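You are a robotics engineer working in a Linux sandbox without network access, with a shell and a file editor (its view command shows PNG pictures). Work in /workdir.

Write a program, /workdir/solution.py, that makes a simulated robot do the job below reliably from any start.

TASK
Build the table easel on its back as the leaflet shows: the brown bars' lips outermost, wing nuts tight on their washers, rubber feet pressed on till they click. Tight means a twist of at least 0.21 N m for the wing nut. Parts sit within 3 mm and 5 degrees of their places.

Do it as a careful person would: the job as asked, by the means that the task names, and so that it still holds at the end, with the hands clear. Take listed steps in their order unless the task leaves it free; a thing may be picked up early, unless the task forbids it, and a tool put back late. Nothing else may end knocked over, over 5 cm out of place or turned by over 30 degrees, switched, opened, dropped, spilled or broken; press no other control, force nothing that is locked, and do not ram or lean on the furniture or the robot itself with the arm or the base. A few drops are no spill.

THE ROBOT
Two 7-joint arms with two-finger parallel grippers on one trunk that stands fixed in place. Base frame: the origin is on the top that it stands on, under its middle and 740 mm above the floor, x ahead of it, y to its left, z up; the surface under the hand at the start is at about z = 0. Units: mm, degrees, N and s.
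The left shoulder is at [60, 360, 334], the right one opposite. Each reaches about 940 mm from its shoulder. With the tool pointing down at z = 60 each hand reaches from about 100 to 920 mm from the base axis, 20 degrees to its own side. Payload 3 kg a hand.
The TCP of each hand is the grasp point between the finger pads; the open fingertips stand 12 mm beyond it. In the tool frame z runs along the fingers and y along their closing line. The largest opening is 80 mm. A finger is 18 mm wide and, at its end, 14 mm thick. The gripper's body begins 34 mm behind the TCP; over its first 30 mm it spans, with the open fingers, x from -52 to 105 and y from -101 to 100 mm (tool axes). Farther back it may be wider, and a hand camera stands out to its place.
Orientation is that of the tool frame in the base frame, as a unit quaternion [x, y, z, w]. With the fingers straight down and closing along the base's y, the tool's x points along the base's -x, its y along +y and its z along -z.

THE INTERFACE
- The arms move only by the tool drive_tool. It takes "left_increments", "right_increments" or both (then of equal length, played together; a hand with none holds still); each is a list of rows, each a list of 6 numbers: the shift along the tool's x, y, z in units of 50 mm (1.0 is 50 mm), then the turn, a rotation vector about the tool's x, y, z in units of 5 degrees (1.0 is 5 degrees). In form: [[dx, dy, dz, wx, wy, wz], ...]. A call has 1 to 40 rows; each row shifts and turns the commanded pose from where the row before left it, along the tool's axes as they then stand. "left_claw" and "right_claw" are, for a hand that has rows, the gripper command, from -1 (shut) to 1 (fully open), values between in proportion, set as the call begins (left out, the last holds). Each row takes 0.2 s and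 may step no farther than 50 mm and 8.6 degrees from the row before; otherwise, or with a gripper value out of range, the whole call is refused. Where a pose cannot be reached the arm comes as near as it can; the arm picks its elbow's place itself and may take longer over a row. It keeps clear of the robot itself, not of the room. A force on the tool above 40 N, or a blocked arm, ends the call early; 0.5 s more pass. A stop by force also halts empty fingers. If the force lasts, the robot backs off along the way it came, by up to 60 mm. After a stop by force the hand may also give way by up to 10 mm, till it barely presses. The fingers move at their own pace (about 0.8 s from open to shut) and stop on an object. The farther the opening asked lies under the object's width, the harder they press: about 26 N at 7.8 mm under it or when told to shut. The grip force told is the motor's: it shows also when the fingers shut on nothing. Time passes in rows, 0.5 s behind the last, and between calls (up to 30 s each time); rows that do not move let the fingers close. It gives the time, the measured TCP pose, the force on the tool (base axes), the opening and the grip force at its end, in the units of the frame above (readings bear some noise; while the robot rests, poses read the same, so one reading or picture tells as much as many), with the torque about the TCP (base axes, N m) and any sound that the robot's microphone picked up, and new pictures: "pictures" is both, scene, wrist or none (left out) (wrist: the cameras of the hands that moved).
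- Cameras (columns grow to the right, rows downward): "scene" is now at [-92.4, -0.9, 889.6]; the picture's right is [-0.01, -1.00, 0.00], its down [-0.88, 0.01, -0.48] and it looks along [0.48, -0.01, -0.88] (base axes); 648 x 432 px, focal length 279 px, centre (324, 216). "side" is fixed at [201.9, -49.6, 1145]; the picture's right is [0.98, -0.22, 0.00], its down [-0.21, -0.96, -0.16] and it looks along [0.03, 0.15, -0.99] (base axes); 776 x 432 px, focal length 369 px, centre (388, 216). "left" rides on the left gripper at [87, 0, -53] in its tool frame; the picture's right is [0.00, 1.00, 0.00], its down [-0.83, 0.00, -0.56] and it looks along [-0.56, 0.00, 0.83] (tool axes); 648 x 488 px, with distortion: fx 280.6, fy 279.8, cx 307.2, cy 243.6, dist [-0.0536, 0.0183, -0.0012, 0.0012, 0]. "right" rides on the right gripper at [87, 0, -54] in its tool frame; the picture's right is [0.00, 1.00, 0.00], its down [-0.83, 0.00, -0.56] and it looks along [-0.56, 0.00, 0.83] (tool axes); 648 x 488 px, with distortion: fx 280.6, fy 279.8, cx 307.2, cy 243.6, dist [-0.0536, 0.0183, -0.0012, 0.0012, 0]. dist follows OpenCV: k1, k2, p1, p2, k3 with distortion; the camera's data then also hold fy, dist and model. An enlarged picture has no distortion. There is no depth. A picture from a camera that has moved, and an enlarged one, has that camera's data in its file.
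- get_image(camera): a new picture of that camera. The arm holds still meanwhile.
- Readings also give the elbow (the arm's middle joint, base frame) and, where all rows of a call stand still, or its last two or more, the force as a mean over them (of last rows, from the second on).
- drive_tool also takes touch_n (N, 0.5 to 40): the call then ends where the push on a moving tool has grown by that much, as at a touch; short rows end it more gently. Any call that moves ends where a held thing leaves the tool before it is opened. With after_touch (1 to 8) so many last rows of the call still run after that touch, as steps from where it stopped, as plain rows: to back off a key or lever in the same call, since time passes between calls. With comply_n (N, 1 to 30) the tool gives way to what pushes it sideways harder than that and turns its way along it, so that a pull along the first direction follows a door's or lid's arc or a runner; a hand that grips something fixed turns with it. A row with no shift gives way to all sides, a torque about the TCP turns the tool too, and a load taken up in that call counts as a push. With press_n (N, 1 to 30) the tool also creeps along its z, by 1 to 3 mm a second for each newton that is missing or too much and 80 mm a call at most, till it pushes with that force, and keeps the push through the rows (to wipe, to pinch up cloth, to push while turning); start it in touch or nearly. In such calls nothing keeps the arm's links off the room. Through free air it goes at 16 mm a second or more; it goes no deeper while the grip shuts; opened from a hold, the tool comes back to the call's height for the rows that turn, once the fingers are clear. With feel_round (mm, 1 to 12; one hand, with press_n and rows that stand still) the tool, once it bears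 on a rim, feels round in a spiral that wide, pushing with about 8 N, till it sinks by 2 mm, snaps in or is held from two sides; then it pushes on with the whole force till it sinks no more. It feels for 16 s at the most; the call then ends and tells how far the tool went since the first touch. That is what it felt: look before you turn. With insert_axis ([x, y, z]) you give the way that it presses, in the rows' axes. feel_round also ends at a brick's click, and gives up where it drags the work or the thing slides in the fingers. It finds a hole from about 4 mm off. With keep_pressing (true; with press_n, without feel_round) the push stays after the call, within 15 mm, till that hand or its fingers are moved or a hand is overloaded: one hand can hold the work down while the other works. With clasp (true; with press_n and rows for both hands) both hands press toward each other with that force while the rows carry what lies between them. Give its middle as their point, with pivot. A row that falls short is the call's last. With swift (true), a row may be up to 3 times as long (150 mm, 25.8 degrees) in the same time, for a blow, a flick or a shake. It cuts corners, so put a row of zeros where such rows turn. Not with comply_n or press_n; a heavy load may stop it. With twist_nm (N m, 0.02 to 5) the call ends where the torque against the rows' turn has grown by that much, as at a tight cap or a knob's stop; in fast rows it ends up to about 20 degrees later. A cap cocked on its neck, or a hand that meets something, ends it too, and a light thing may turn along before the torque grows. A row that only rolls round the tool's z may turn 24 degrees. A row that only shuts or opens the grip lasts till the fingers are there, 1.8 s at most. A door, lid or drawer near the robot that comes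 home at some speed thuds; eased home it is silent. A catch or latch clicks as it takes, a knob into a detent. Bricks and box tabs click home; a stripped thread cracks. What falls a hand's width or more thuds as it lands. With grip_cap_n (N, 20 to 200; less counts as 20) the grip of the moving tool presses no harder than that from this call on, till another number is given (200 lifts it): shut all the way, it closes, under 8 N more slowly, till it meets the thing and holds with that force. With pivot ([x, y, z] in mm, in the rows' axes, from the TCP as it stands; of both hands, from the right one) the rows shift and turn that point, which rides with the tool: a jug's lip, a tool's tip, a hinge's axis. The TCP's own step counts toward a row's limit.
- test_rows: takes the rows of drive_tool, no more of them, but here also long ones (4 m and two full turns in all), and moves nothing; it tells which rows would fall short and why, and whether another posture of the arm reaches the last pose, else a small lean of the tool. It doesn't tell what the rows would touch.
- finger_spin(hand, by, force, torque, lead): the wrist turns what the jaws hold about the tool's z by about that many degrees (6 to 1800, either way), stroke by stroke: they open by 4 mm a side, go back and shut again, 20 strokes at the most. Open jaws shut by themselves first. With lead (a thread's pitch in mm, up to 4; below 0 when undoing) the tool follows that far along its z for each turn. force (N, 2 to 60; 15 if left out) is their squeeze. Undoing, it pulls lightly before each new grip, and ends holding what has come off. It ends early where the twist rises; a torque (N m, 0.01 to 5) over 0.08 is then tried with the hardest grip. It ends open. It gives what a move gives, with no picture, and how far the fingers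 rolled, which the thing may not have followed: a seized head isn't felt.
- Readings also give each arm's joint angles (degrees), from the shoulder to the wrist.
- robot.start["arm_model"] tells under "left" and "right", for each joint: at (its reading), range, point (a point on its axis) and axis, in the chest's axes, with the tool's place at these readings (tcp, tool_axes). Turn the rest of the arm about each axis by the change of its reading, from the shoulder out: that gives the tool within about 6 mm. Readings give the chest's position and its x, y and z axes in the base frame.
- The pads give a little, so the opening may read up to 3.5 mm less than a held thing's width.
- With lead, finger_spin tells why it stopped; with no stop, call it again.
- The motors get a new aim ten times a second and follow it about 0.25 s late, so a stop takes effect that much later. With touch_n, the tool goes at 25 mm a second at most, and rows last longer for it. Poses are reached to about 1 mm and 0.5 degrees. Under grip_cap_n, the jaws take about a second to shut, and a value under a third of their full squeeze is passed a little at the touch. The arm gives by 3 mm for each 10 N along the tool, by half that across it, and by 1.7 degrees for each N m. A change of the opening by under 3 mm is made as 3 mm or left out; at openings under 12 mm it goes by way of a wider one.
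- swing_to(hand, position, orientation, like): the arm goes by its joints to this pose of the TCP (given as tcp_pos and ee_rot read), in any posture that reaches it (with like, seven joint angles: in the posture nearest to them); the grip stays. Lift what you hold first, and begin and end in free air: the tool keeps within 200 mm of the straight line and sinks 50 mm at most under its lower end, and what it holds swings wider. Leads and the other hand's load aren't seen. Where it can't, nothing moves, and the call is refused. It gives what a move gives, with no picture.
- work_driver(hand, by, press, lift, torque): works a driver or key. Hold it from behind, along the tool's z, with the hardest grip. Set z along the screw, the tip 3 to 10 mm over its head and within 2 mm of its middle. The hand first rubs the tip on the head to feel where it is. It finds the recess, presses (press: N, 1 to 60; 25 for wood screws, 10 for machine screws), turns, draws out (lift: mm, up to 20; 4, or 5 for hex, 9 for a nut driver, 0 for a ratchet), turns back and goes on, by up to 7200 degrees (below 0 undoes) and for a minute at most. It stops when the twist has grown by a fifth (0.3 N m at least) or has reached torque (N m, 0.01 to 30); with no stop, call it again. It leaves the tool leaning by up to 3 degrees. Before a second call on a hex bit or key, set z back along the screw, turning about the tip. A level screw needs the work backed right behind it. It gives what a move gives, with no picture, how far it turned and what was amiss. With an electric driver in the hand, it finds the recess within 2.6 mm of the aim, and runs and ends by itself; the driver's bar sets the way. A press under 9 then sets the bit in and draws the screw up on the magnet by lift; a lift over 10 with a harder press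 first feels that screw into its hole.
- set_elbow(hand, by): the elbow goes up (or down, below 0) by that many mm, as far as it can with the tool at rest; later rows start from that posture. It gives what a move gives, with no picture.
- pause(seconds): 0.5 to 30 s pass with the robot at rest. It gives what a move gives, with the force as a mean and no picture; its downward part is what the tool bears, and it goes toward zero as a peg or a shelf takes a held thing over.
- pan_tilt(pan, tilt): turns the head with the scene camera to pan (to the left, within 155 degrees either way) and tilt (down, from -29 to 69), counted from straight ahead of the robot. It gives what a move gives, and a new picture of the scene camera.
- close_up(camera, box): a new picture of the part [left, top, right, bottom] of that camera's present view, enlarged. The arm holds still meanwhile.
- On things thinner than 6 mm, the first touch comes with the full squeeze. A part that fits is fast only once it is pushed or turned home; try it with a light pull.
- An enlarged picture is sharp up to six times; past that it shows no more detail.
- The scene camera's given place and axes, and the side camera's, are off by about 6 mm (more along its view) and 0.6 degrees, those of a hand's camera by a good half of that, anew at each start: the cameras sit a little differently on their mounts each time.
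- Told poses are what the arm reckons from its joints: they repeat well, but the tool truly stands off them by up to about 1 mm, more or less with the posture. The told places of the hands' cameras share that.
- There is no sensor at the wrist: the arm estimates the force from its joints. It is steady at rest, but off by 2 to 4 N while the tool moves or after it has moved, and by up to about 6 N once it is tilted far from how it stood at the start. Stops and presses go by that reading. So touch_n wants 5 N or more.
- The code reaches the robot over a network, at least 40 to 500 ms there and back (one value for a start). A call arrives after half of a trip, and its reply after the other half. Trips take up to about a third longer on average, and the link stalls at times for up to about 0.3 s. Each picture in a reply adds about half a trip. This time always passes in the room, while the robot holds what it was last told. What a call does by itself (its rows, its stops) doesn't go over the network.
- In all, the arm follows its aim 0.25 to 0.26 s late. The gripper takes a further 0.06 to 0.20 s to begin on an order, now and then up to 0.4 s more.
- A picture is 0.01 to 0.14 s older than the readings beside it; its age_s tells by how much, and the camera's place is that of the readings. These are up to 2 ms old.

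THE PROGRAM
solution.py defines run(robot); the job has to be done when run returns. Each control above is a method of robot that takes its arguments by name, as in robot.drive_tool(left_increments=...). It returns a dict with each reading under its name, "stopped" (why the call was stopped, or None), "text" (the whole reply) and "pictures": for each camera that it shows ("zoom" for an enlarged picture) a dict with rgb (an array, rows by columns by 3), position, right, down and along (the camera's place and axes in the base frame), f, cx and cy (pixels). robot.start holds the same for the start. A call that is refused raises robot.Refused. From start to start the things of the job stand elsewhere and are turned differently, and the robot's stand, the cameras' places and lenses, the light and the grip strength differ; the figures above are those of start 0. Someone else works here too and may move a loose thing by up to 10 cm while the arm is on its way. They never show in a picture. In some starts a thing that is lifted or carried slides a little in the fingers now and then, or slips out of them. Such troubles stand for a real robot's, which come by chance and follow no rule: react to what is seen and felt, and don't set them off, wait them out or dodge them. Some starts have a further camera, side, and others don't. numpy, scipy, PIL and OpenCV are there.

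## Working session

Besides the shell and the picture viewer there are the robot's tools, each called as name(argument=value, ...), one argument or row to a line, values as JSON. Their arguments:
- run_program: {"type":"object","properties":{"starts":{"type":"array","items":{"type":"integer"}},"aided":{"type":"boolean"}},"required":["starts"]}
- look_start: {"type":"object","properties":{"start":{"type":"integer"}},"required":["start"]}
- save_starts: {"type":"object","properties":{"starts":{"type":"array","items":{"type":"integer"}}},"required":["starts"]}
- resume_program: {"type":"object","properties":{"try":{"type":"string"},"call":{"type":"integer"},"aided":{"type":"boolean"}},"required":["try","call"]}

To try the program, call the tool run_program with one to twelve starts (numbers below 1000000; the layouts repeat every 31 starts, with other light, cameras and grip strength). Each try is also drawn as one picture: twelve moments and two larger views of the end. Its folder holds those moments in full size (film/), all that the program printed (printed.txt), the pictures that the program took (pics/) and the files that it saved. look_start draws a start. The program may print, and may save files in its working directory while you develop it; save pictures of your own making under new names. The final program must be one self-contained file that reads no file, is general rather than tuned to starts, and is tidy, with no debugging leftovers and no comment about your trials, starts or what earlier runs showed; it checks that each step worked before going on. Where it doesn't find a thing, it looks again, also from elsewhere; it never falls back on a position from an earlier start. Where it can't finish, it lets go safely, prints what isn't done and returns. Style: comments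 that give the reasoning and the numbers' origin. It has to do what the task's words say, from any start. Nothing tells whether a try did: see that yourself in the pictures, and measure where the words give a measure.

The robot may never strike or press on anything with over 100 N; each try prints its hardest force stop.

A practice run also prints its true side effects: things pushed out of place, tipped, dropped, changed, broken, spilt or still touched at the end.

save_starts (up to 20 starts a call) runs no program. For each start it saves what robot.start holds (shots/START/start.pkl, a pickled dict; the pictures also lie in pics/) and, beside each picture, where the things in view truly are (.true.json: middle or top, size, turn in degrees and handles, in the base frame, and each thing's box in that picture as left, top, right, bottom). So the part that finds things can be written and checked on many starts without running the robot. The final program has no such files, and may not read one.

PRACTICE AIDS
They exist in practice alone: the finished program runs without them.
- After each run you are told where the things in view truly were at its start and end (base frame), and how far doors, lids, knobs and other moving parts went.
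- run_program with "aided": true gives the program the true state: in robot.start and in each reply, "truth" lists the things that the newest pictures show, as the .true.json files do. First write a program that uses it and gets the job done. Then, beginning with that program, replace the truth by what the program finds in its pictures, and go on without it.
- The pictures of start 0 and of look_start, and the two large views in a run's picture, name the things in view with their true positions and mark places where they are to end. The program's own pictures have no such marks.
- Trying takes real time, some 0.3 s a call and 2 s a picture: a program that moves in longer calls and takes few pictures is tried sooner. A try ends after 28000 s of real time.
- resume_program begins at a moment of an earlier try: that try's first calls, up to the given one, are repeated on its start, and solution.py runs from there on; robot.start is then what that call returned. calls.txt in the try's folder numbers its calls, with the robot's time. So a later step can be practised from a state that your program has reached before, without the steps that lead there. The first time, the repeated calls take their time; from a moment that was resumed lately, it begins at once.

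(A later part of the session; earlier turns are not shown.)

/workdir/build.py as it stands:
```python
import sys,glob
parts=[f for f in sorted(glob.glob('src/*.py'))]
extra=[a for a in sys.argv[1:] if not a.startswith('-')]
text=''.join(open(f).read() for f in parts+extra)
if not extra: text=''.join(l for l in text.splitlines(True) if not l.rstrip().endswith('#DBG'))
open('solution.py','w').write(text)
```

```bash
cd /workdir && python build.py && wc -l solution.py src/*.py && cat dry.py
```

```text
  2755 solution.py
   116 src/a_base.py
   148 src/b_arm.py
   130 src/c_shapes.py
   374 src/d_view.py
   134 src/e_space.py
   413 src/f_move.py
   295 src/g_bench.py
   388 src/h_grasp.py
   501 src/i_steps.py
   294 src/j_job.py
  5548 total
import dbg,sys,lay,traceback
from dbg import *
EV=[]
def nt(*a,level=1):
    if a[0] in('fetch','move','TROUBLE'): EV.append(a)
dbg.note=nt
class Fake:
    class Refused(Exception): pass
    def __init__(s):
        s.q={h:parked_posture(h) for h in HANDS}; s.o={h:80. for h in HANDS}; s.start=s.reply(); s.start['pictures']={h:None for h in HANDS}; s.n=dict(rows=0,swing=0)
    def reply(s,text=''):
        r=dict(stopped=None,text=text)
        for h in HANDS:
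            T=link_frames(h,s.q[h])[0,7]; r.update({h+'_tcp_pos':T[:3,3],h+'_ee_rot':Rotation.from_matrix(T[:3,:3]).as_quat(),h+'_joint angles':(s.q[h]-ZERO[h])*SIGN[h],h+'_opening':s.o[h]})
        return r
    def pause(s,**k): return s.reply()
    def test_rows(s,**k): return dict(text='')
    def drive_tool(s,**k):
        h='left' if 'left_increments' in k else 'right'; T=link_frames(h,s.q[h])[0,7]; P=[]
        for r in k[h+'_increments']: T=T@twist(np.array(r)*(50,50,50,5,5,5)); P.append(T)
        p=glide(h,s.q[h],P+[T,T]); s.n['rows']+=len(P)
        if h+'_claw' in k: s.o[h]=max((k[h+'_claw']+1)*40,15)
        if ((p[-1]<RANGE[:,0])|(p[-1]>RANGE[:,1])).any():
            EV.append(('TROUBLE','limit %s %s'%(s.q[h].round(),p[-2].round()))); q=s.q[h]
            for B in P:
                Q=solve_arm(h,B)
                if not len(Q) or abs(Q-q).max(1).min()>40: s.q[h]=q; return s.reply('out of reach')
                q=Q[abs(Q-q).max(1).argmin()]
            p=[q]
        s.q[h]=p[-1]; return s.reply()
    def swing_to(s,hand,like,**k): s.q[hand]=np.array(like)*SIGN[hand]+ZERO[hand]; s.n['swing']+=1; return s.reply()
Bench.locate=lambda *a: None
Bench.measure=lambda *a: None
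Arm.look=lambda *a: None
Arm.measure_load=lambda s,*a: (s.load.T,1.0)
Bench.search=lambda *a: None
def close_on(self,arm,tool,*a): arm.go(tool); arm.grip(0)
Handler.close_on=close_on
def simple(self,job,way):
    arm=job.arms[way.plan.hand]
    if isinstance(self,Tighten):
        h=job.hold(job.frame,way.holder); plan=next(iter(self.strokes(job.site(),arm.hand,h.q)),None)
        if not plan: raise Trouble('no room to turn')
        arm.travel(job.bench.space(),plan); arm.go(*plan.poses[1:]); h.let_go(); h.rise(56); EV.append(('fetch','T',arm.hand,0,'%.1f %.1f'%(plan.cost,way.holder.cost))); return
    arm.travel(job.bench.space(),way.plan)
    if way.holder: arm.anchored=True; h=job.hold(job.frame,*assorted([way.holder,*holders(job.site(),way.plan,self.spots)]))
    arm.go(*way.plan.poses[1:]); arm.let_go(); arm.rise(55)
    if way.holder: h.let_go(); h.rise(56)
for c in (Lay,Thread,Tighten,Press): c.carry_out=simple
def surveyed(i):
    for f in sorted(glob.glob('runs/*/views.pkl'),reverse=True):
        if int(f.split('start')[1].split('/')[0])%31==i and int(f[5:8])>=28:
            e=pickle.load(open(f,'rb'))['extra']
            if e:
                H=e['heights']; old=int(f[5:8])<34
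                if old: H=H*(1-footprint(ROBOT_FEET,12)); e['tall'][0]=e['tall'][0]+(0,0,0,15)
                P=[Part(k,SHAPES[k],T,sc) for k,T,sc in e['parts']]
                if int(f[5:8])<35:
                    H[(GRID[...,0]>560)&(GRID[...,1]<200)]=0
                    for p in P:
                        if p.kind in('nut','foot') and p.floor<1 and any((abs(carry(inv(b.T),p.middle)[:2])<(100,70)).all() for b in P if b.kind=='board'): p.T=raised(p.T,9)
                        if p.kind=='washer' and p.floor>5: p.T[2,3]=17
                return P,Space(H.repeat(4,0).repeat(4,1),e['tall']).plus(ROBOT_FEET),e['table'].repeat(4,0).repeat(4,1)
def setup(i):
    r=Fake(); job=Job(r); s=surveyed(i)
    job.bench.parts,job.bench.room,job.bench.table=s or (*scene(i),np.ones(MAP_SIZE,np.uint8)); job.bench.survey=lambda: None
    return r,job
def scene(i):
    tr=lay.truth(i); parts=[]; tall=[np.array([(-1,0,0,710.)])]
    for t in tr:
        k=t['name'].split()[-1]; c=np.array(t['centre']); yaw=t['yaw']
        if k=='leaflet': tall.append(ConvexHull(carry(flat(*c[:2],0,yaw+90 if np.cos(np.radians(yaw+90))>0 else yaw-90)@shift(-96.5),TENT)).equations)
        if k not in KIND: continue
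        r=np.eye(4)
        if k=='nut' and t['tilt']>30: r=RESTS[k][1 if t['tilt']>80 else 2]
        if k=='foot' and t['tilt']>30: r=RESTS[k][1]
        if k=='leg': yaw-=0
        z={'washer':17,'board':0}.get(k,9 if k in('nut','foot') and c[2]>15 else 0)
        parts.append(Part(k,SHAPES[k],flat(*c[:2],z,yaw+180*(k=='ledge'))@SHAPES[k].resting(r)))
    W=[p for p in parts if p.kind=='washer']; parts=[p for p in parts if p.kind!='board']
    if len(W)<4: W=[Part('washer',SHAPES['washer'],flat(242,y,17,90)) for y in(-92,-144,-196,-248)]; parts=[p for p in parts if p.kind!='washer']+W; EV.append(('madeup',))
    m=np.mean([w.T[:3,3] for w in W],0); parts.append(Part('board',SHAPES['board'],flat(*m[:2],0,heading(W[0].T[:,0])+180)@shift(0,48)))
    for k,n in(('nut',4),('foot',2)):
        for j in range(n-sum(p.kind==k for p in parts)): parts.append(Part(k,SHAPES[k],flat(420+40*j,m[1]-200-50*(k=='nut'),0))); EV.append(('madeup',))
    if len(tall)==1: tall.append(ConvexHull(carry(flat(485,max([m[1]+250]+[p.middle[1]+270 for p in parts if p.middle[0]>440 and p.kind in('nut','bar','foot','ledge') and p.middle[1]<m[1]+250])),TENT)).equations)
    my=[p for p in parts if p.kind=='mast'][0].middle[1]
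    room=Space(None,tall).plus([np.array(block(215,320,my+45,my+200,0,22))]+[lathe([(75,0),(75,60)],shift(45,y)) for y in(360,-360)])
    return parts,room
if __name__=='__main__':
  for i in map(int,sys.argv[1:]):
    EV.clear(); t0=time.time(); r,job=setup(i)
    try: tr=job.build(); job.stand_back()
    except Exception: tr=' '.join(traceback.format_exc().splitlines()[-3:])
    print(i,'done',job.done,tr,'cpu %.0f'%(time.time()-t0),r.n,' '.join({'fetch':lambda a:a[2][0]+('' if max(map(float,a[4].replace("costs","").split()[-2:]))<4 else "!"),'move':lambda a:'[%s %s %d,%d,%d%s]'%(a[1],a[2][0],*a[3][:2],a[4],' '+a[5] if len(a)>5 and a[5] else ''),'TROUBLE':lambda a:'<%s>'%a[1],'madeup':lambda a:'?'}[a[0]](a) for a in EV),flush=True)
def state(run,s,upto,done):
    """The job as it stood at call upto, from the last sightings before that."""
    c=load(run,s); e=c['extra']; r=Fake(); job=Job(r); B=job.bench; B.survey=lambda: None
    B.room=Space(e['heights'].repeat(4,0).repeat(4,1),e['tall']).plus(ROBOT_FEET); B.table=e['table'].repeat(4,0).repeat(4,1)
    B.parts=[Part(k,SHAPES[k],T,sc) for k,T,sc in e['parts']]
    for _ in range(done): job.advance(1)
    last={}
    for d in c['views']:
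        if d['n']<=upto and d['name'] in('locate','clue') and d.get('kind') and d['score']>0.55: last[d['kind']]=d['T1']
    job.frame.T=last['frame']
    return r,job,last
```

```bash
cd /workdir && export OMP_NUM_THREADS=1 && (timeout 500 python dry.py 18 29 0 2 2>&1 | grep -v NOYAW > /tmp/d1.txt &) ; timeout 500 python dry.py 7 27 5 3 2>&1 | grep -v NOYAW; sleep 20; cat /tmp/d1.txt
```

```text
7 done 19 None cpu 71 {'rows': 2075, 'swing': 45} [frame r 325,80,-90] l r l r r l r l l l l [frame r 275,160,-30] l r [nut r 438,-20,-110] [nut r 420,-33,45] l l [frame r 300,120,29] [nut l 349,-17,0 makeshift 29/-20 slack 0] l l [frame r 475,-240,119] r [frame r 275,320,90] r
27 done 19 None cpu 115 {'rows': 1944, 'swing': 62} [frame r 275,40,-149] l r r r l l l l l r l [frame r 300,160,180] l l [frame r 275,80,-149] r r [nut l 359,-108,0 makeshift 31/0 slack 0] r r [frame r 400,320,59] r! [frame l 225,-80,-149] r
5 done 19 None cpu 94 {'rows': 1917, 'swing': 41} [frame r 300,40,-120] l r l r r l l! l l [frame l 300,80,-90] r l r r r r [nut l 217,-61,0 makeshift 12/-20 slack 6] l r [frame l 300,120,-90] l [frame r 250,0,-149] [foot r 375,187,90] r <the left arm found no way> l
3 done 19 None cpu 76 {'rows': 2096, 'swing': 42} [frame r 300,200,-120] l r l r r [frame r 400,400,-90] l l l l! l l [frame l 250,80,29] l r [frame r 300,160,-90] r r l r [frame r 475,-200,119] r [frame l 400,400,59] r
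18 done 19 None cpu 83 {'rows': 1562, 'swing': 138} [frame l 300,-320,-90] l [frame l 450,0,180] r l r r r r r r r! l [frame l 350,-40,180] r l r r r l [frame r 300,-120,-149] r [frame l 300,-80,180] r
29 done 19 None cpu 40 {'rows': 1886, 'swing': 71} [frame l 450,0,180] r r r r r r r r r r l [frame l 325,-40,180] [nut r 449,-211,90 makeshift 32/0 slack 0] r l [nut r 382,-347,135 makeshift 32/20 slack 0] l l [nut r 375,-357,135 makeshift 31/0 slack 0] l l r [frame r 300,-80,180] r
0 done 19 None cpu 38 {'rows': 1711, 'swing': 53} [frame r 275,40,-90] l r l r r l l! l l l l r r r r r r [frame l 475,-280,119] r [frame l 400,400,59] r
2 done 19 None cpu 136 {'rows': 2048, 'swing': 72} [frame r 300,120,-120] l r l r r! [frame r 325,120,59] l! l l l [frame r 300,160,59] l r r r [frame r 275,40,-90] r r l r [frame r 475,-360,90] r [frame r 225,-120,-149] [foot r 388,45,0] r
```

```bash
cd /workdir && cat src/i_steps.py
```

```text
# ---------------------------------------------------------------- the leaflet's steps

# The easel's pose, the room without the easel, and the room with it.
Site = namedtuple("Site", "F loose space")
Way = namedtuple("Way", "plan holder")      # the working hand's plan, and that of the hand that holds the easel
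LEGS = [flat(*(a + b) / 2, FRAME_TOP, heading(b - a)) for a, b in zip(STUDS[:2], STUDS[2:])]
NUT_SEAT = BAR_TOP + WASHER_THICK
NUT_START = STUD_TOP - 4.4                  # a nut sinks this far before the thread begins


def plainest(plans):
    """The first plan in a plain posture, or else the least awkward one."""
    best = None
    for plan in filter(None, plans):
        best = min(best or plan, plan, key=lambda plan: plan.cost)
        if best.cost < 1:
            break
    return best


def holders(site, plan, spots):
    """Plans by which the other hand grips the easel at one of these spots while plan is carried out."""
    for tilt, spot_pose, yaw in itertools.product(TILTS, spots, (0, 180)):
        tool = site.F @ spot_pose @ pinch((0, 0), -1, yaw, tilt)
        holder = site.space.takes(tool, 34) and site.space.plan(OTHER[plan.hand], [raised(tool, 56), tool], beside=plan.path[-1])
        # The arms' true postures stray from the planned ones, so room between them counts for much.
        apart = arms_apart(plan.hand, plan.path, holder.path[-1]) if holder else 0
        if apart > 54:
            yield holder._replace(cost=holder.cost + max(0, 90 - apart) / 25, mate=plan.path)


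def with_holder(site, plan, spots):
    """The Way in which the other hand holds the easel for a plan; or None."""
    holder = plainest(holders(site, plan, spots))
    return holder and Way(plan._replace(mate=holder.path[-1:]), holder)


def assorted(plans):
    """Up to four of the plans, plainest first and no two in like postures."""
    kept = []
    for plan in sorted(plans, key=lambda plan: plan.cost):
        if all(abs(plan.path[0] - other.path[0]).max() > 25 for other in kept):
            kept.append(plan)
    return kept[:4]


class Lay:
    """Lay a stick or a bar over its two pins."""
    stage = "wood"
    SLIDES = [(x, 0, z, 0, pitch, 0) for pitch in (0, 3, -3, 7, -7, 12, -12) for x in (0, 6, -6) for z in (0, 3)]

    def __init__(self, name, kind, place):
        self.name, self.kind, self.place = name, kind, place
        self.drop = (DOWEL_TOP if kind == "mast" else STUD_TOP) - place[2, 3]
        self.hover = STUD_TOP + 22 - place[2, 3]
        self.adds = {name: list(zip(SHAPES[kind].at(place), SHAPES[kind].inks))}

    def suits(self, load):
        return True

    def way(self, site, hand, load):
        T = site.F @ self.place
        tool = T @ inv(load.T)
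        if site.loose.headroom(T, load.shape.cloud)[0] > 3 and site.space.takes(tool, 38):
            plan = site.space.plan(hand, [raised(tool, self.hover), tool])
            return plan and Way(plan, None)
        return None

    def inspect(self, arm):
        """Look at the stick in the fingers and take down how it sits; gives the view."""
        view = arm.look(carry(arm.pose, (30, 0, 0)), 300)
        held, support = arm.measure_load(view, (10, 3, 1, 1, 1.5, 2), (3, 1.5, 0.8, 0.5), self.SLIDES)
        if support < 0.4:
            raise Trouble(f"the {self.name} has slid too far in the fingers")
        arm.load.T = held
        view.hide(arm.load)
        return view

    def lower(self, arm, tool, radius):
        """Lower the stick to tool, circling by radius where it meets its pins. Tells whether it went over both.

        An end that lands on a pin's tip turns the stick in the fingers with hardly any force, so the camera has to tell.
        """
        def over_seat():
            self.inspect(arm)
            return carry(arm.pose @ arm.load.T, arm.load.shape.holes)[:, 2].max() - PLY - self.place[2, 3]

        arm.go(raised(tool, self.hover - 8))
        arm.centre(raised(tool, self.drop + 2))
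        top = arm.aim
        coil = [shift(*carry(turn("z", angle), (radius, 0, -1.5 - angle / 200))) @ top for angle in range(0, 901, 60) if radius]
        arm.go(*coil, raised(top, -7.5), step=2.5, touch_n=6)
        note("begun", arm.pose[2, 3] - tool[2, 3] - self.drop, radius)  #DBG
        if over_seat() > self.drop - 2.7:
            return False
        arm.sink(raised(top, -self.drop - 5.5), 6, 3)
        note("left to go", arm.pose[2, 3] - tool[2, 3])  #DBG
        return arm.pose[2, 3] < tool[2, 3] + 3 and over_seat() < 4.5

    def carry_out(self, job, way):
        arm, frame = job.arms[way.plan.hand], job.frame
        arm.travel(job.bench.space(), way.plan)
        # A hole clears its pin by 0.55 mm and the pin's chamfer adds 1 mm; circling widens that.
        for radius in (0, 1.4, 2.4, 1.8):
            job.bench.locate(arm, frame, self.inspect(arm))
            tool = frame.T @ self.place @ inv(arm.load.T)
            if not (job.site().space.takes(raised(tool, 2), 34) and arm.passes(raised(tool, self.hover), tool)):
                raise Trouble(f"the {self.name} has slid too far in the fingers")
            if self.lower(arm, tool, radius):
                break
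            arm.aim = arm.pose
            arm.go(at_least(arm.aim, tool[2, 3] + self.hover), step=8)
        else:
            raise Trouble(f"the {self.name} would not go over its pins")
        load, arm.aim = arm.load, arm.pose
        arm.let_go()
        arm.go(raised(arm.aim, self.hover), step=15)
        with suppress(Stuck):       # from higher up all of the stick is in view
            arm.rise(85 - self.hover)
        if self.sight(arm, frame.T) is None:
            job.bench.parts.append(load.at(frame.T @ self.place))
            raise Trouble(f"the {self.name} did not stay in its place", frame.middle)

    def sight(self, arm, F):
        """The stick's pose, if it is seen in its place on the easel at F."""
        shape, place = SHAPES[self.kind], F @ self.place
        view = arm.look(carry(place, shape.middle), shape.radius + 15)
        T, support = fit(view, shape, place, np.array([1.5, 1.5, 1, 0.5, 1, 1]), (3, 1.5, 0.8), place[:3, :3])
        off = norm(carry(T, shape.corners) - carry(place, shape.corners)).max()
        note("laid", self.name, untwist(inv(place) @ T), "%.1f %.2f" % (off, support))  #DBG
        tag(view, "laid", kind=self.kind, T0=place, T1=T, score=support)  #DBG
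        return T if support > 0.4 and off < 5 else None


def sight_stud(arm, F, stud):
    """Where a bare stud's axis meets the table, from a close look; None if it is not seen on the easel at F."""
    T = shift(*carry(F, (*stud, 0)))
    view = arm.look(T[:3, 3] + (0, 0, 45), 14)
    S, support = fit(view, SHAPES["stud"], T, np.array([10, 10, 0, 0, 0, 0.0]), (3, 2, 1, 0.6))
    note("stud", (S - T)[:2, 3], "%.2f" % support)  #DBG
    tag(view, "stud", kind="stud", T0=T, T1=S, score=support)  #DBG
    return S[:3, 3] if support > 0.6 else None


def on_easel(job, arm, sight, *arguments):
    """What sight finds on the easel; a touch may have shifted that, so it is located afresh before a second look."""
    found = sight(arm, job.frame.T, *arguments)
    if found is None:
        job.bench.locate(arm, job.frame)
        found = sight(arm, job.frame.T, *arguments)
    return found


class Fitting:
    """What the steps with a small part have in common."""
    SLIDES = [(x, 0, z, 0, pitch, 0) for pitch in (0, 15, -15) for x in (0, 2.7, -2.7, 5.4, -5.4) for z in (0, 2.7)]
    GIVE = {"washer": (3, 1, 0.7, 2, 5, 0), "nut": (3, 1, 2, 2, 5, 10), "foot": (0.7, 1, 3, 2, 5, 0)}

    def inspect(self, arm):
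        """Look at the part in the fingers and take down how it sits.

        Gives how far it has slid, where 1 is the least that can be told (2 mm or 6 degrees); infinity if it is not made out.
        """
        if self.kind == "nut" and arm.opening < 8:      # its boss has slipped out, and it hangs by a wing
            arm.load.T = shift(z=8) @ arm.load.T
            raise Trouble(f"the {self.name} has slid too far in the fingers")
        view = arm.look(carry(arm.pose @ arm.load.T, arm.load.shape.middle), arm.load.shape.radius + 8)
        held, support = arm.measure_load(view, self.GIVE[self.kind], (2, 1, 0.6), self.SLIDES)
        change = untwist(inv(arm.load.T) @ held)
        slid = max(norm(change[:3]) / 2, norm(change[3:5]) / 6) if support > 0.45 else np.inf
        if 1 < slid < np.inf:
            arm.load.T = held
        elif slid <= 1 and self.kind == "washer":       # its clean rim tells about twice as well as the pick did
            arm.load.T = arm.load.T @ shift(*0.7 * change[:2])
        return slid

    def arrive(self, job, arm, way):
        """Carry the part to where the way begins. Gives that way, or a new one if the part has slid."""
        arm.travel(job.bench.space(), way.plan)
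        slid = self.inspect(arm)
        if slid > 1:
            # A part that has slid far is better set down and taken afresh, unless that has not helped.
            way = (slid < 2 or job.tries > 2) and self.way(job.site(), arm.hand, arm.load)
            if not way:
                raise Trouble(f"the {self.name} has slid too far in the fingers")
            arm.travel(job.bench.space(), way.plan)
        return way


class Thread(Fitting):
    """Put a washer or a nut on its stud."""
    TAPS = [(1.3, 0), (-1.3, 0), (0, 1.2), (0, -1.2), (2.6, 0), (-2.6, 0)]

    def __init__(self, kind, index):
        self.name, self.kind, self.stud = f"{kind} {index + 1}", kind, STUDS[index]
        self.stage = "washers" if kind == "washer" else self.name
        self.rest = BAR_TOP if kind == "washer" else NUT_START
        radius, height = (9, WASHER_THICK) if kind == "washer" else (16.5, 18)
        self.place = shift(*self.stud, self.rest)
        self.adds = {self.name: [(lathe([(radius, self.rest), (radius, self.rest + height)], shift(*self.stud), 12), None)]}
        self.yaw = 0.0          # how the part was put on, against the frame

    def suits(self, load):
        """Whether the part can stand upright with the hand tilted by no more than 60 degrees."""
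        return load.T[2, 2] < -0.5

    def deepest(self, space, tool):
        """How far the tool can go down from where the part is level with the stud's tip, and still open its fingers."""
        return min(STUD_TOP - self.rest, *(space.headroom(tool, hand_points(opening))[0] - 1 for opening in (18, 28)))

    def way(self, site, hand, load):
        def plan(yaw):
            tool = site.F @ flat(*self.stud, STUD_TOP, yaw) @ inv(load.T)
            deep = self.deepest(site.space, tool)
            return deep > 4 and site.space.plan(hand, [raised(tool, 44), raised(tool, -deep)])

        # Fingers that close across the bar are farthest from its lip.
        best = self.suits(load) and plainest(plan(yaw) for yaw in (90, 270, 60, 120, 240, 300, 30, 150, 210, 330, 0, 180))
        return best and Way(best, None)

    def put_on(self, job, arm, top):
        """Lower the part over the stud whose tip is at top; tells whether it went on."""
        tool = flat(*top, heading((arm.aim @ arm.load.T)[:, 0])) @ inv(arm.load.T)
        deep = max(self.deepest(job.site().space, tool), 4)

        def depth():
            return top[2] - (arm.pose @ arm.load.T)[2, 3]

        def tap(ahead, aside, hover):
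            arm.centre(shift(*carry(turn("z", heading(tool[:, 1])), (aside, ahead, hover))) @ tool)
            arm.sink(raised(arm.aim, -deep - 2.5 - hover), 7, 1.5)
            note("depth", depth(), deep, ahead, aside)  #DBG
            if 1.3 < depth() < 0.6 * deep:      # past the chamfer, and only rubbing
                arm.sink(raised(arm.aim, depth() - deep - 3), 7, 1.5)
                note("depth", depth(), deep)  #DBG
            return depth() > 0.6 * deep

        arm.go(raised(tool, 12))
        if tap(0, 0, 2.5):
            pass
        elif self.kind == "washer":
            arm.aim = arm.pose
            arm.feel_in((0, 0, -1))
            note("felt", (tool - arm.pose)[:3, 3])  #DBG
        else:
            # Feeling round would wrench a nut out of the pads, so it taps at spots as far apart as its hole catches the
            # stud's tip. They lie mostly ahead and behind, where the camera tells worst how the nut sits.
            hover = 2.5 - min(depth(), 0)
            any(tap(*spot, hover) for spot in self.TAPS if hover < 7)
        arm.aim = arm.pose
        # The tool also gets down if a nut is pushed up between the pads, or a washer tips and passes beside the stud.
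        tipped = 1 < self.inspect(arm) < np.inf and self.kind == "washer"
        return depth() > deep / 2 and not tipped

    def carry_out(self, job, way):
        arm = job.arms[way.plan.hand]
        for _ in range(3):
            self.arrive(job, arm, way)
            foot = on_easel(job, arm, sight_stud, self.stud)
            if foot is None and self.sight(arm, job.frame.T) is not None:
                return job.put_aside(arm)       # one from an earlier try is on the stud after all
            if self.put_on(job, arm, (carry(job.frame.T, (*self.stud, 0)) if foot is None else foot) + (0, 0, STUD_TOP)):
                break
            arm.go(raised(arm.aim, 44), step=8)
            way = self.way(job.site(), arm.hand, arm.load)
            if not way:
                raise Trouble(f"the {self.name} has slid too far in the fingers")
        else:
            raise Trouble(f"the {self.name} would not go over its stud")
        released = arm.pose @ arm.load.T
        self.yaw = heading(released[:, 0]) - heading(job.frame.T[:, 0])
        arm.let_go(9)
        arm.go(raised(arm.aim, 46), step=12)
        # Feeling for the stud drags the easel along, so the part is first sought where it was let go.
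        dragged = shift(*released[:2, 3] - carry(job.frame.T, (*self.stud, 0))[:2]) @ job.frame.T
        if self.sight(arm, dragged) is None and on_easel(job, arm, self.sight) is None:
            raise Trouble(f"the {self.name} is not on its stud", released[:3, 3])

    def sight(self, arm, F, level=None):
        """The part's pose, if it is seen on its stud, at about that level, on the easel at F."""
        place = F @ flat(*self.stud, level or self.rest, self.yaw)
        view = arm.look(place[:3, 3] + (0, 0, 5), 24)
        if self.kind == "washer":
            view.hiders += SHAPES["stud"].at(shift(*place[:2, 3]))
        T, best = None, 0.58        # a part that is there has from 0.66 of its edges in place, a bare stud up to 0.52
        for yaw in range(0, 180, 20 if self.kind == "nut" else 180):
            give = np.array([3, 3, 1.5, 0, 0, 20.0 * (self.kind == "nut")])
            found, support = fit(view, SHAPES[self.kind], place @ turn("z", yaw), give, (3, 2, 1, 0.6))
            if support > best:
                T, best = found, support
            if best > 0.8:
                break
        note("on stud", self.name, untwist(inv(place) @ T) if T is not None else None, "%.2f" % best)  #DBG
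        tag(view, "on stud", kind=self.kind, T0=place, T1=T, score=best)  #DBG
        return T


class Tighten:
    """Run a nut down by half turns and tighten it, while the other hand holds the far end of the easel."""
    kind = None
    GRIP = 14           # the TCP over the nut's underside: the pads have the boss, and the wings between them

    def __init__(self, nut):
        self.name, self.stage, self.nut, self.stud = f"tightening {nut.name}", nut.stage, nut, nut.stud
        self.spots = [shift(150, 0, FRAME_TOP)] if self.stud[0] < 0 else [leg @ shift(-126) for leg in LEGS]
        self.adds = {nut.name: [(lathe([(16.5, NUT_SEAT), (16.5, NUT_SEAT + 18)], shift(*self.stud), 12), None)]}
        self.bottom = NUT_START

    def strokes(self, site, hand, beside=None):
        """Plans for a half turn clockwise and the way back above the wings, from the middle of the wrist's range outward."""
        point = carry(site.F, (*self.stud, NUT_SEAT + self.GRIP))
        middle = heading(point - SHOULDER[hand]) + 180 + ZERO[hand][6]
        for yaw in middle + 90 + np.array([0, 30, -30, 55, -55]):
            poses = [down(point, yaw - turned) for turned in (0, 90, 180)]
            back = [raised(T, 36) for T in poses[::-1]]
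            if site.loose.headroom(between(*poses[:2], 9, 15) + between(*poses[1:], 9, 15), hand_points(20)).min() > 0:
                plan = site.space.plan(hand, [back[-1], *poses, *back], 2, beside)
                if plan and site.space.admits(hand, self.drift(plan), slack=99).all():
                    yield plan

    @staticmethod
    def drift(plan):
        """The postures that strokes lead to in time: the robot swings its elbow out till the last joint stays under 100 degrees."""
        end = plan.path[abs(plan.path[:, 6]).argmax()]
        q = solve_arm(plan.hand, link_frames(plan.hand, end)[0, 7])
        return np.vstack([end, q[(100 < q[:, 6] * np.sign(end[6])) & (abs(q[:, 6]) < abs(end[6])) & (abs(q - end).max(1) < 80)]])

    def way(self, site, hand, _):
        ways = (with_holder(site, plan, self.spots) for plan in itertools.islice(self.strokes(site, hand), 3))
        return next(filter(None, ways), None)

    def find_nut(self, job, arm):
        """The nut's pose on its stud: as it is seen, or else as the strokes so far have left it."""
        T = on_easel(job, arm, self.nut.sight, self.bottom)
        if T is None and self.bottom > NUT_SEAT + 3 and sight_stud(arm, job.frame.T, self.stud) is not None:
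            self.bottom = NUT_START
            job.advance(-1)
            raise Trouble(f"the {self.nut.name} is off its stud", job.frame.middle)
        return job.frame.T @ flat(*self.stud, self.bottom, self.nut.yaw) if T is None else T

    def regrip(self, arm, start, back):
        """Let go of the nut, roll back by this angle above its wings, and come down at start."""
        above = at_least(arm.aim, start[2, 3] + 26)
        arm.go(*[above @ turn("z", back * share) for share in (0, 0.5, 1)], raised(start, 22), step=14, angle=23, opening=19, wait=3)
        arm.sink(start, 7, 5)
        if arm.pose[2, 3] > start[2, 3] + 3:
            raise Trouble("the fingers came down on a nut's wing")

    def run_down(self, job, arm, first):
        """Turn the nut by strokes that begin at the heading first. Tells whether it came tight."""
        def rolled():
            return wrap(first - heading(arm.aim[:, 0]) - 90) + 90

        nut, stops = self.find_nut(job, arm), 0
        wings = first - heading(nut[:, 0])
        # From its start the nut has 6 mm to go at a pitch of 1 mm, which makes twelve strokes.
        for _ in range(24):
            if not stops or wings > 168:
                # The wings are alike, so either will do. Once the nut resists, they stay 25 degrees behind the pads.
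                wings = max(wings - 205, -20) if stops else (wings + 20) % 180 - 20
                self.regrip(arm, down((*nut[:2, 3], self.bottom + self.GRIP), first - wings), wings - rolled())
                pressed = raised(arm.aim, -1.5)     # that presses with 4 N, and follows the thread
            else:
                pressed = arm.aim
            angle = max(180 - wings, 35)
            stopped = arm.go(*[pressed @ turn("z", angle * share) for share in (0, 0.5, 1)],
                             angle=23, opening=0, wait=2, twist_nm=0.5)
            note("stroke", round(wings), round(rolled()), stopped, "opening %.1f torque %.2f z %.1f" % (arm.opening, arm.read("wrist_torque")[2], arm.pose[2, 3]))  #DBG
            self.bottom = max(self.bottom - (rolled() - wings) / 360, NUT_SEAT)
            self.nut.yaw, wings = heading(arm.aim[:, 0]) - heading(job.frame.T[:, 0]), rolled()
            # The told torque strays by 0.2 N m, so 0.5 N m, three times running, is safely over the 0.21 N m asked for.
            stops = stops + 1 if stopped else 0
            if stops == 3:
                return True
        return False

    def carry_out(self, job, way):
        holder = job.hold(job.frame, way.holder)
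        arm = holder.other
        plans = assorted(plan._replace(cost=plan.cost + max(0, 90 - arms_apart(arm.hand, plan.path, holder.q)) / 25)
                         for plan in self.strokes(job.site(), arm.hand, holder.q))
        if not plans:
            raise Stuck("there was no room to turn a nut")
        plan = arm.travel(job.bench.space(), *plans)
        arm.grip(19)
        tight = self.run_down(job, arm, heading(plan.poses[0][:, 0]))
        arm.go(raised(arm.aim, 36), step=15, opening=19, wait=3)
        seated = self.find_nut(job, arm)[2, 3] < NUT_SEAT + 3
        holder.let_go()
        job.link.lift(LOW + 6)
        if not (tight and seated):
            raise Trouble(f"the {self.nut.name} did not come tight on its washer")


class Press(Fitting):
    """Press a foot on its peg, while the other hand holds that leg."""
    kind = "foot"
    RUN = PEG_ROOT - PEG_TIP + 10       # the push starts 10 mm before the peg

    def __init__(self, index):
        self.name = self.stage = f"foot {index + 1}"
        self.leg = LEGS[index]
        self.place = self.leg @ shift(PEG_ROOT, 0, PLY / 2) @ turn("y", -90)
        self.adds = {self.name: [(SHAPES["foot"].at(self.place)[0], None)]}
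        self.spots = [self.leg @ shift(x) for x in (40, 15, 55)]

    def seated(self, F, load):
        return min((F @ self.place @ turn("z", flip) @ inv(load.T) for flip in (0, 180)), key=lambda tool: tool[2, 2])

    def suits(self, load):
        """Whether the foot can lie level with the hand tilted by no more than 60 degrees, or 45 with its camera lowered."""
        tool = self.seated(np.eye(4), load)
        return tool[2, 2] < -0.5 and tool[2, 0] > -0.7

    def way(self, site, hand, load):
        tool, along = self.seated(site.F, load), (site.F @ self.leg)[:3, 0]
        start, end = shift(*-self.RUN * along) @ tool, shift(*10 * along) @ tool
        if self.suits(load) and site.space.takes(tool, 30) and site.space.takes(start, 30):
            plan = site.space.plan(hand, [raised(start, 60), start, end])
            # With its camera lowered the hand sees the peg badly, so the other tilt is the better one.
            plan = plan and plan._replace(cost=plan.cost + 2 * (tool[2, 0] < 0))
            return plan and with_holder(site, plan, self.spots)
        return None

    def carry_out(self, job, way):
        arm, frame = job.arms[way.plan.hand], job.frame
        way = self.arrive(job, arm, way)
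        arm.anchored = True
        holder = job.hold(frame, *assorted([way.holder, *holders(job.site(), way.plan, self.spots)]))
        leg = frame.T @ self.leg
        along = leg[:3, 0]
        start = shift(*-self.RUN * along) @ self.seated(frame.T, arm.load)
        arm.go(raised(start, 25), step=15)
        if arm.sink(start, 7):
            raise Trouble("something was in the fingers' way", start[:3, 3])
        view = arm.look(carry(leg, (PEG_ROOT, 0, 6)), 35)
        T, support = fit(view, SHAPES["leg"], leg, np.array([3, 3, 0, 0, 0, 0.0]), (3, 2, 1, 0.6))
        note("peg", untwist(inv(leg) @ T), "%.2f" % support)  #DBG
        tag(view, "peg", kind="leg", T0=leg, T1=T, score=support)  #DBG
        tool = shift(*(T - leg)[:3, 3] * (support > 0.4)) @ self.seated(frame.T, arm.load)
        arm.centre(shift(*(7 - self.RUN) * along) @ tool, along)
        clicked = self.push(arm, tool, along)
        if clicked:
            arm.let_go()
        arm.go(shift(*-self.RUN * along) @ tool, step=8)
        arm.anchored = False
        holder.let_go()
        job.link.lift(LOW + 6)
        if not clicked:
            raise Trouble(f"the {self.name} did not click")

    def sight(self, arm, F):
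        """The foot's pose, if it is seen right home on its peg on the easel at F."""
        place = F @ self.place
        view = arm.look(carry(place, (0, 0, FOOT_LONG / 2)), 30)
        T, support = fit(view, SHAPES["foot"], place, np.array([1, 1, 3, 0, 0, 0.0]), (3, 2, 1, 0.6), place[:3, :3])
        note("on peg", self.name, untwist(inv(place) @ T), "%.2f" % support)  #DBG
        tag(view, "on peg", kind="foot", T0=place, T1=T, score=support)  #DBG
        return T if support > 0.7 and norm((T - place)[:3, 3]) < 2 else None

    @staticmethod
    def push(arm, tool, along):
        """Push the foot over the peg and home; tells whether it clicked."""
        def short():
            return (tool - arm.pose)[:3, 3] @ along

        arm.sink(shift(*14 * along) @ arm.aim, 6, 2)
        note("short", short())  #DBG
        if short() > 8:
            arm.aim = arm.pose
            arm.feel_in(along)
            note("felt", short())  #DBG
            if short() > 8:
                return False
        # The push grows by about 5 N a step; such fits take 24 N at the most.
        before = arm.read("force")
        for _ in range(16):
            if "heard" in arm.link.reading["text"] or (before - arm.read("force")) @ along > 30:
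                break
            arm.go(shift(*2.5 * along) @ arm.aim, step=1.3)
            note("push", round(short(), 1), (before - arm.read("force")) @ along, "heard" in arm.link.reading["text"])  #DBG
        clicked, arm.aim = "heard" in arm.link.reading["text"], arm.pose
        return clicked


NUTS = [Thread("nut", index) for index in range(4)]
STEPS = [Lay("mast", "mast", shift(z=FRAME_TOP)), Lay("first leg", "leg", LEGS[0]), Lay("second leg", "leg", LEGS[1]),
         # A bar's lip is on its +y side, and has to face away from the frame's middle.
         Lay("ledge", "ledge", flat(*DOWELS[0], FRAME_TOP + PLY, 90)), Lay("top bar", "bar", flat(*DOWELS[1], FRAME_TOP + PLY, -90)),
         *[Thread("washer", index) for index in range(4)], *[step for nut in NUTS for step in (nut, Tighten(nut))], Press(0), Press(1)]


@lru_cache(None)
def easel(done):
    """The easel's shape once so many steps are done."""
    pieces = {"frame": list(zip(SHAPES["frame"].solids, SHAPES["frame"].inks))}
    for step in STEPS[:done]:
        pieces.update(step.adds)
    return Shape([solid for piece in pieces.values() for solid in piece])
```

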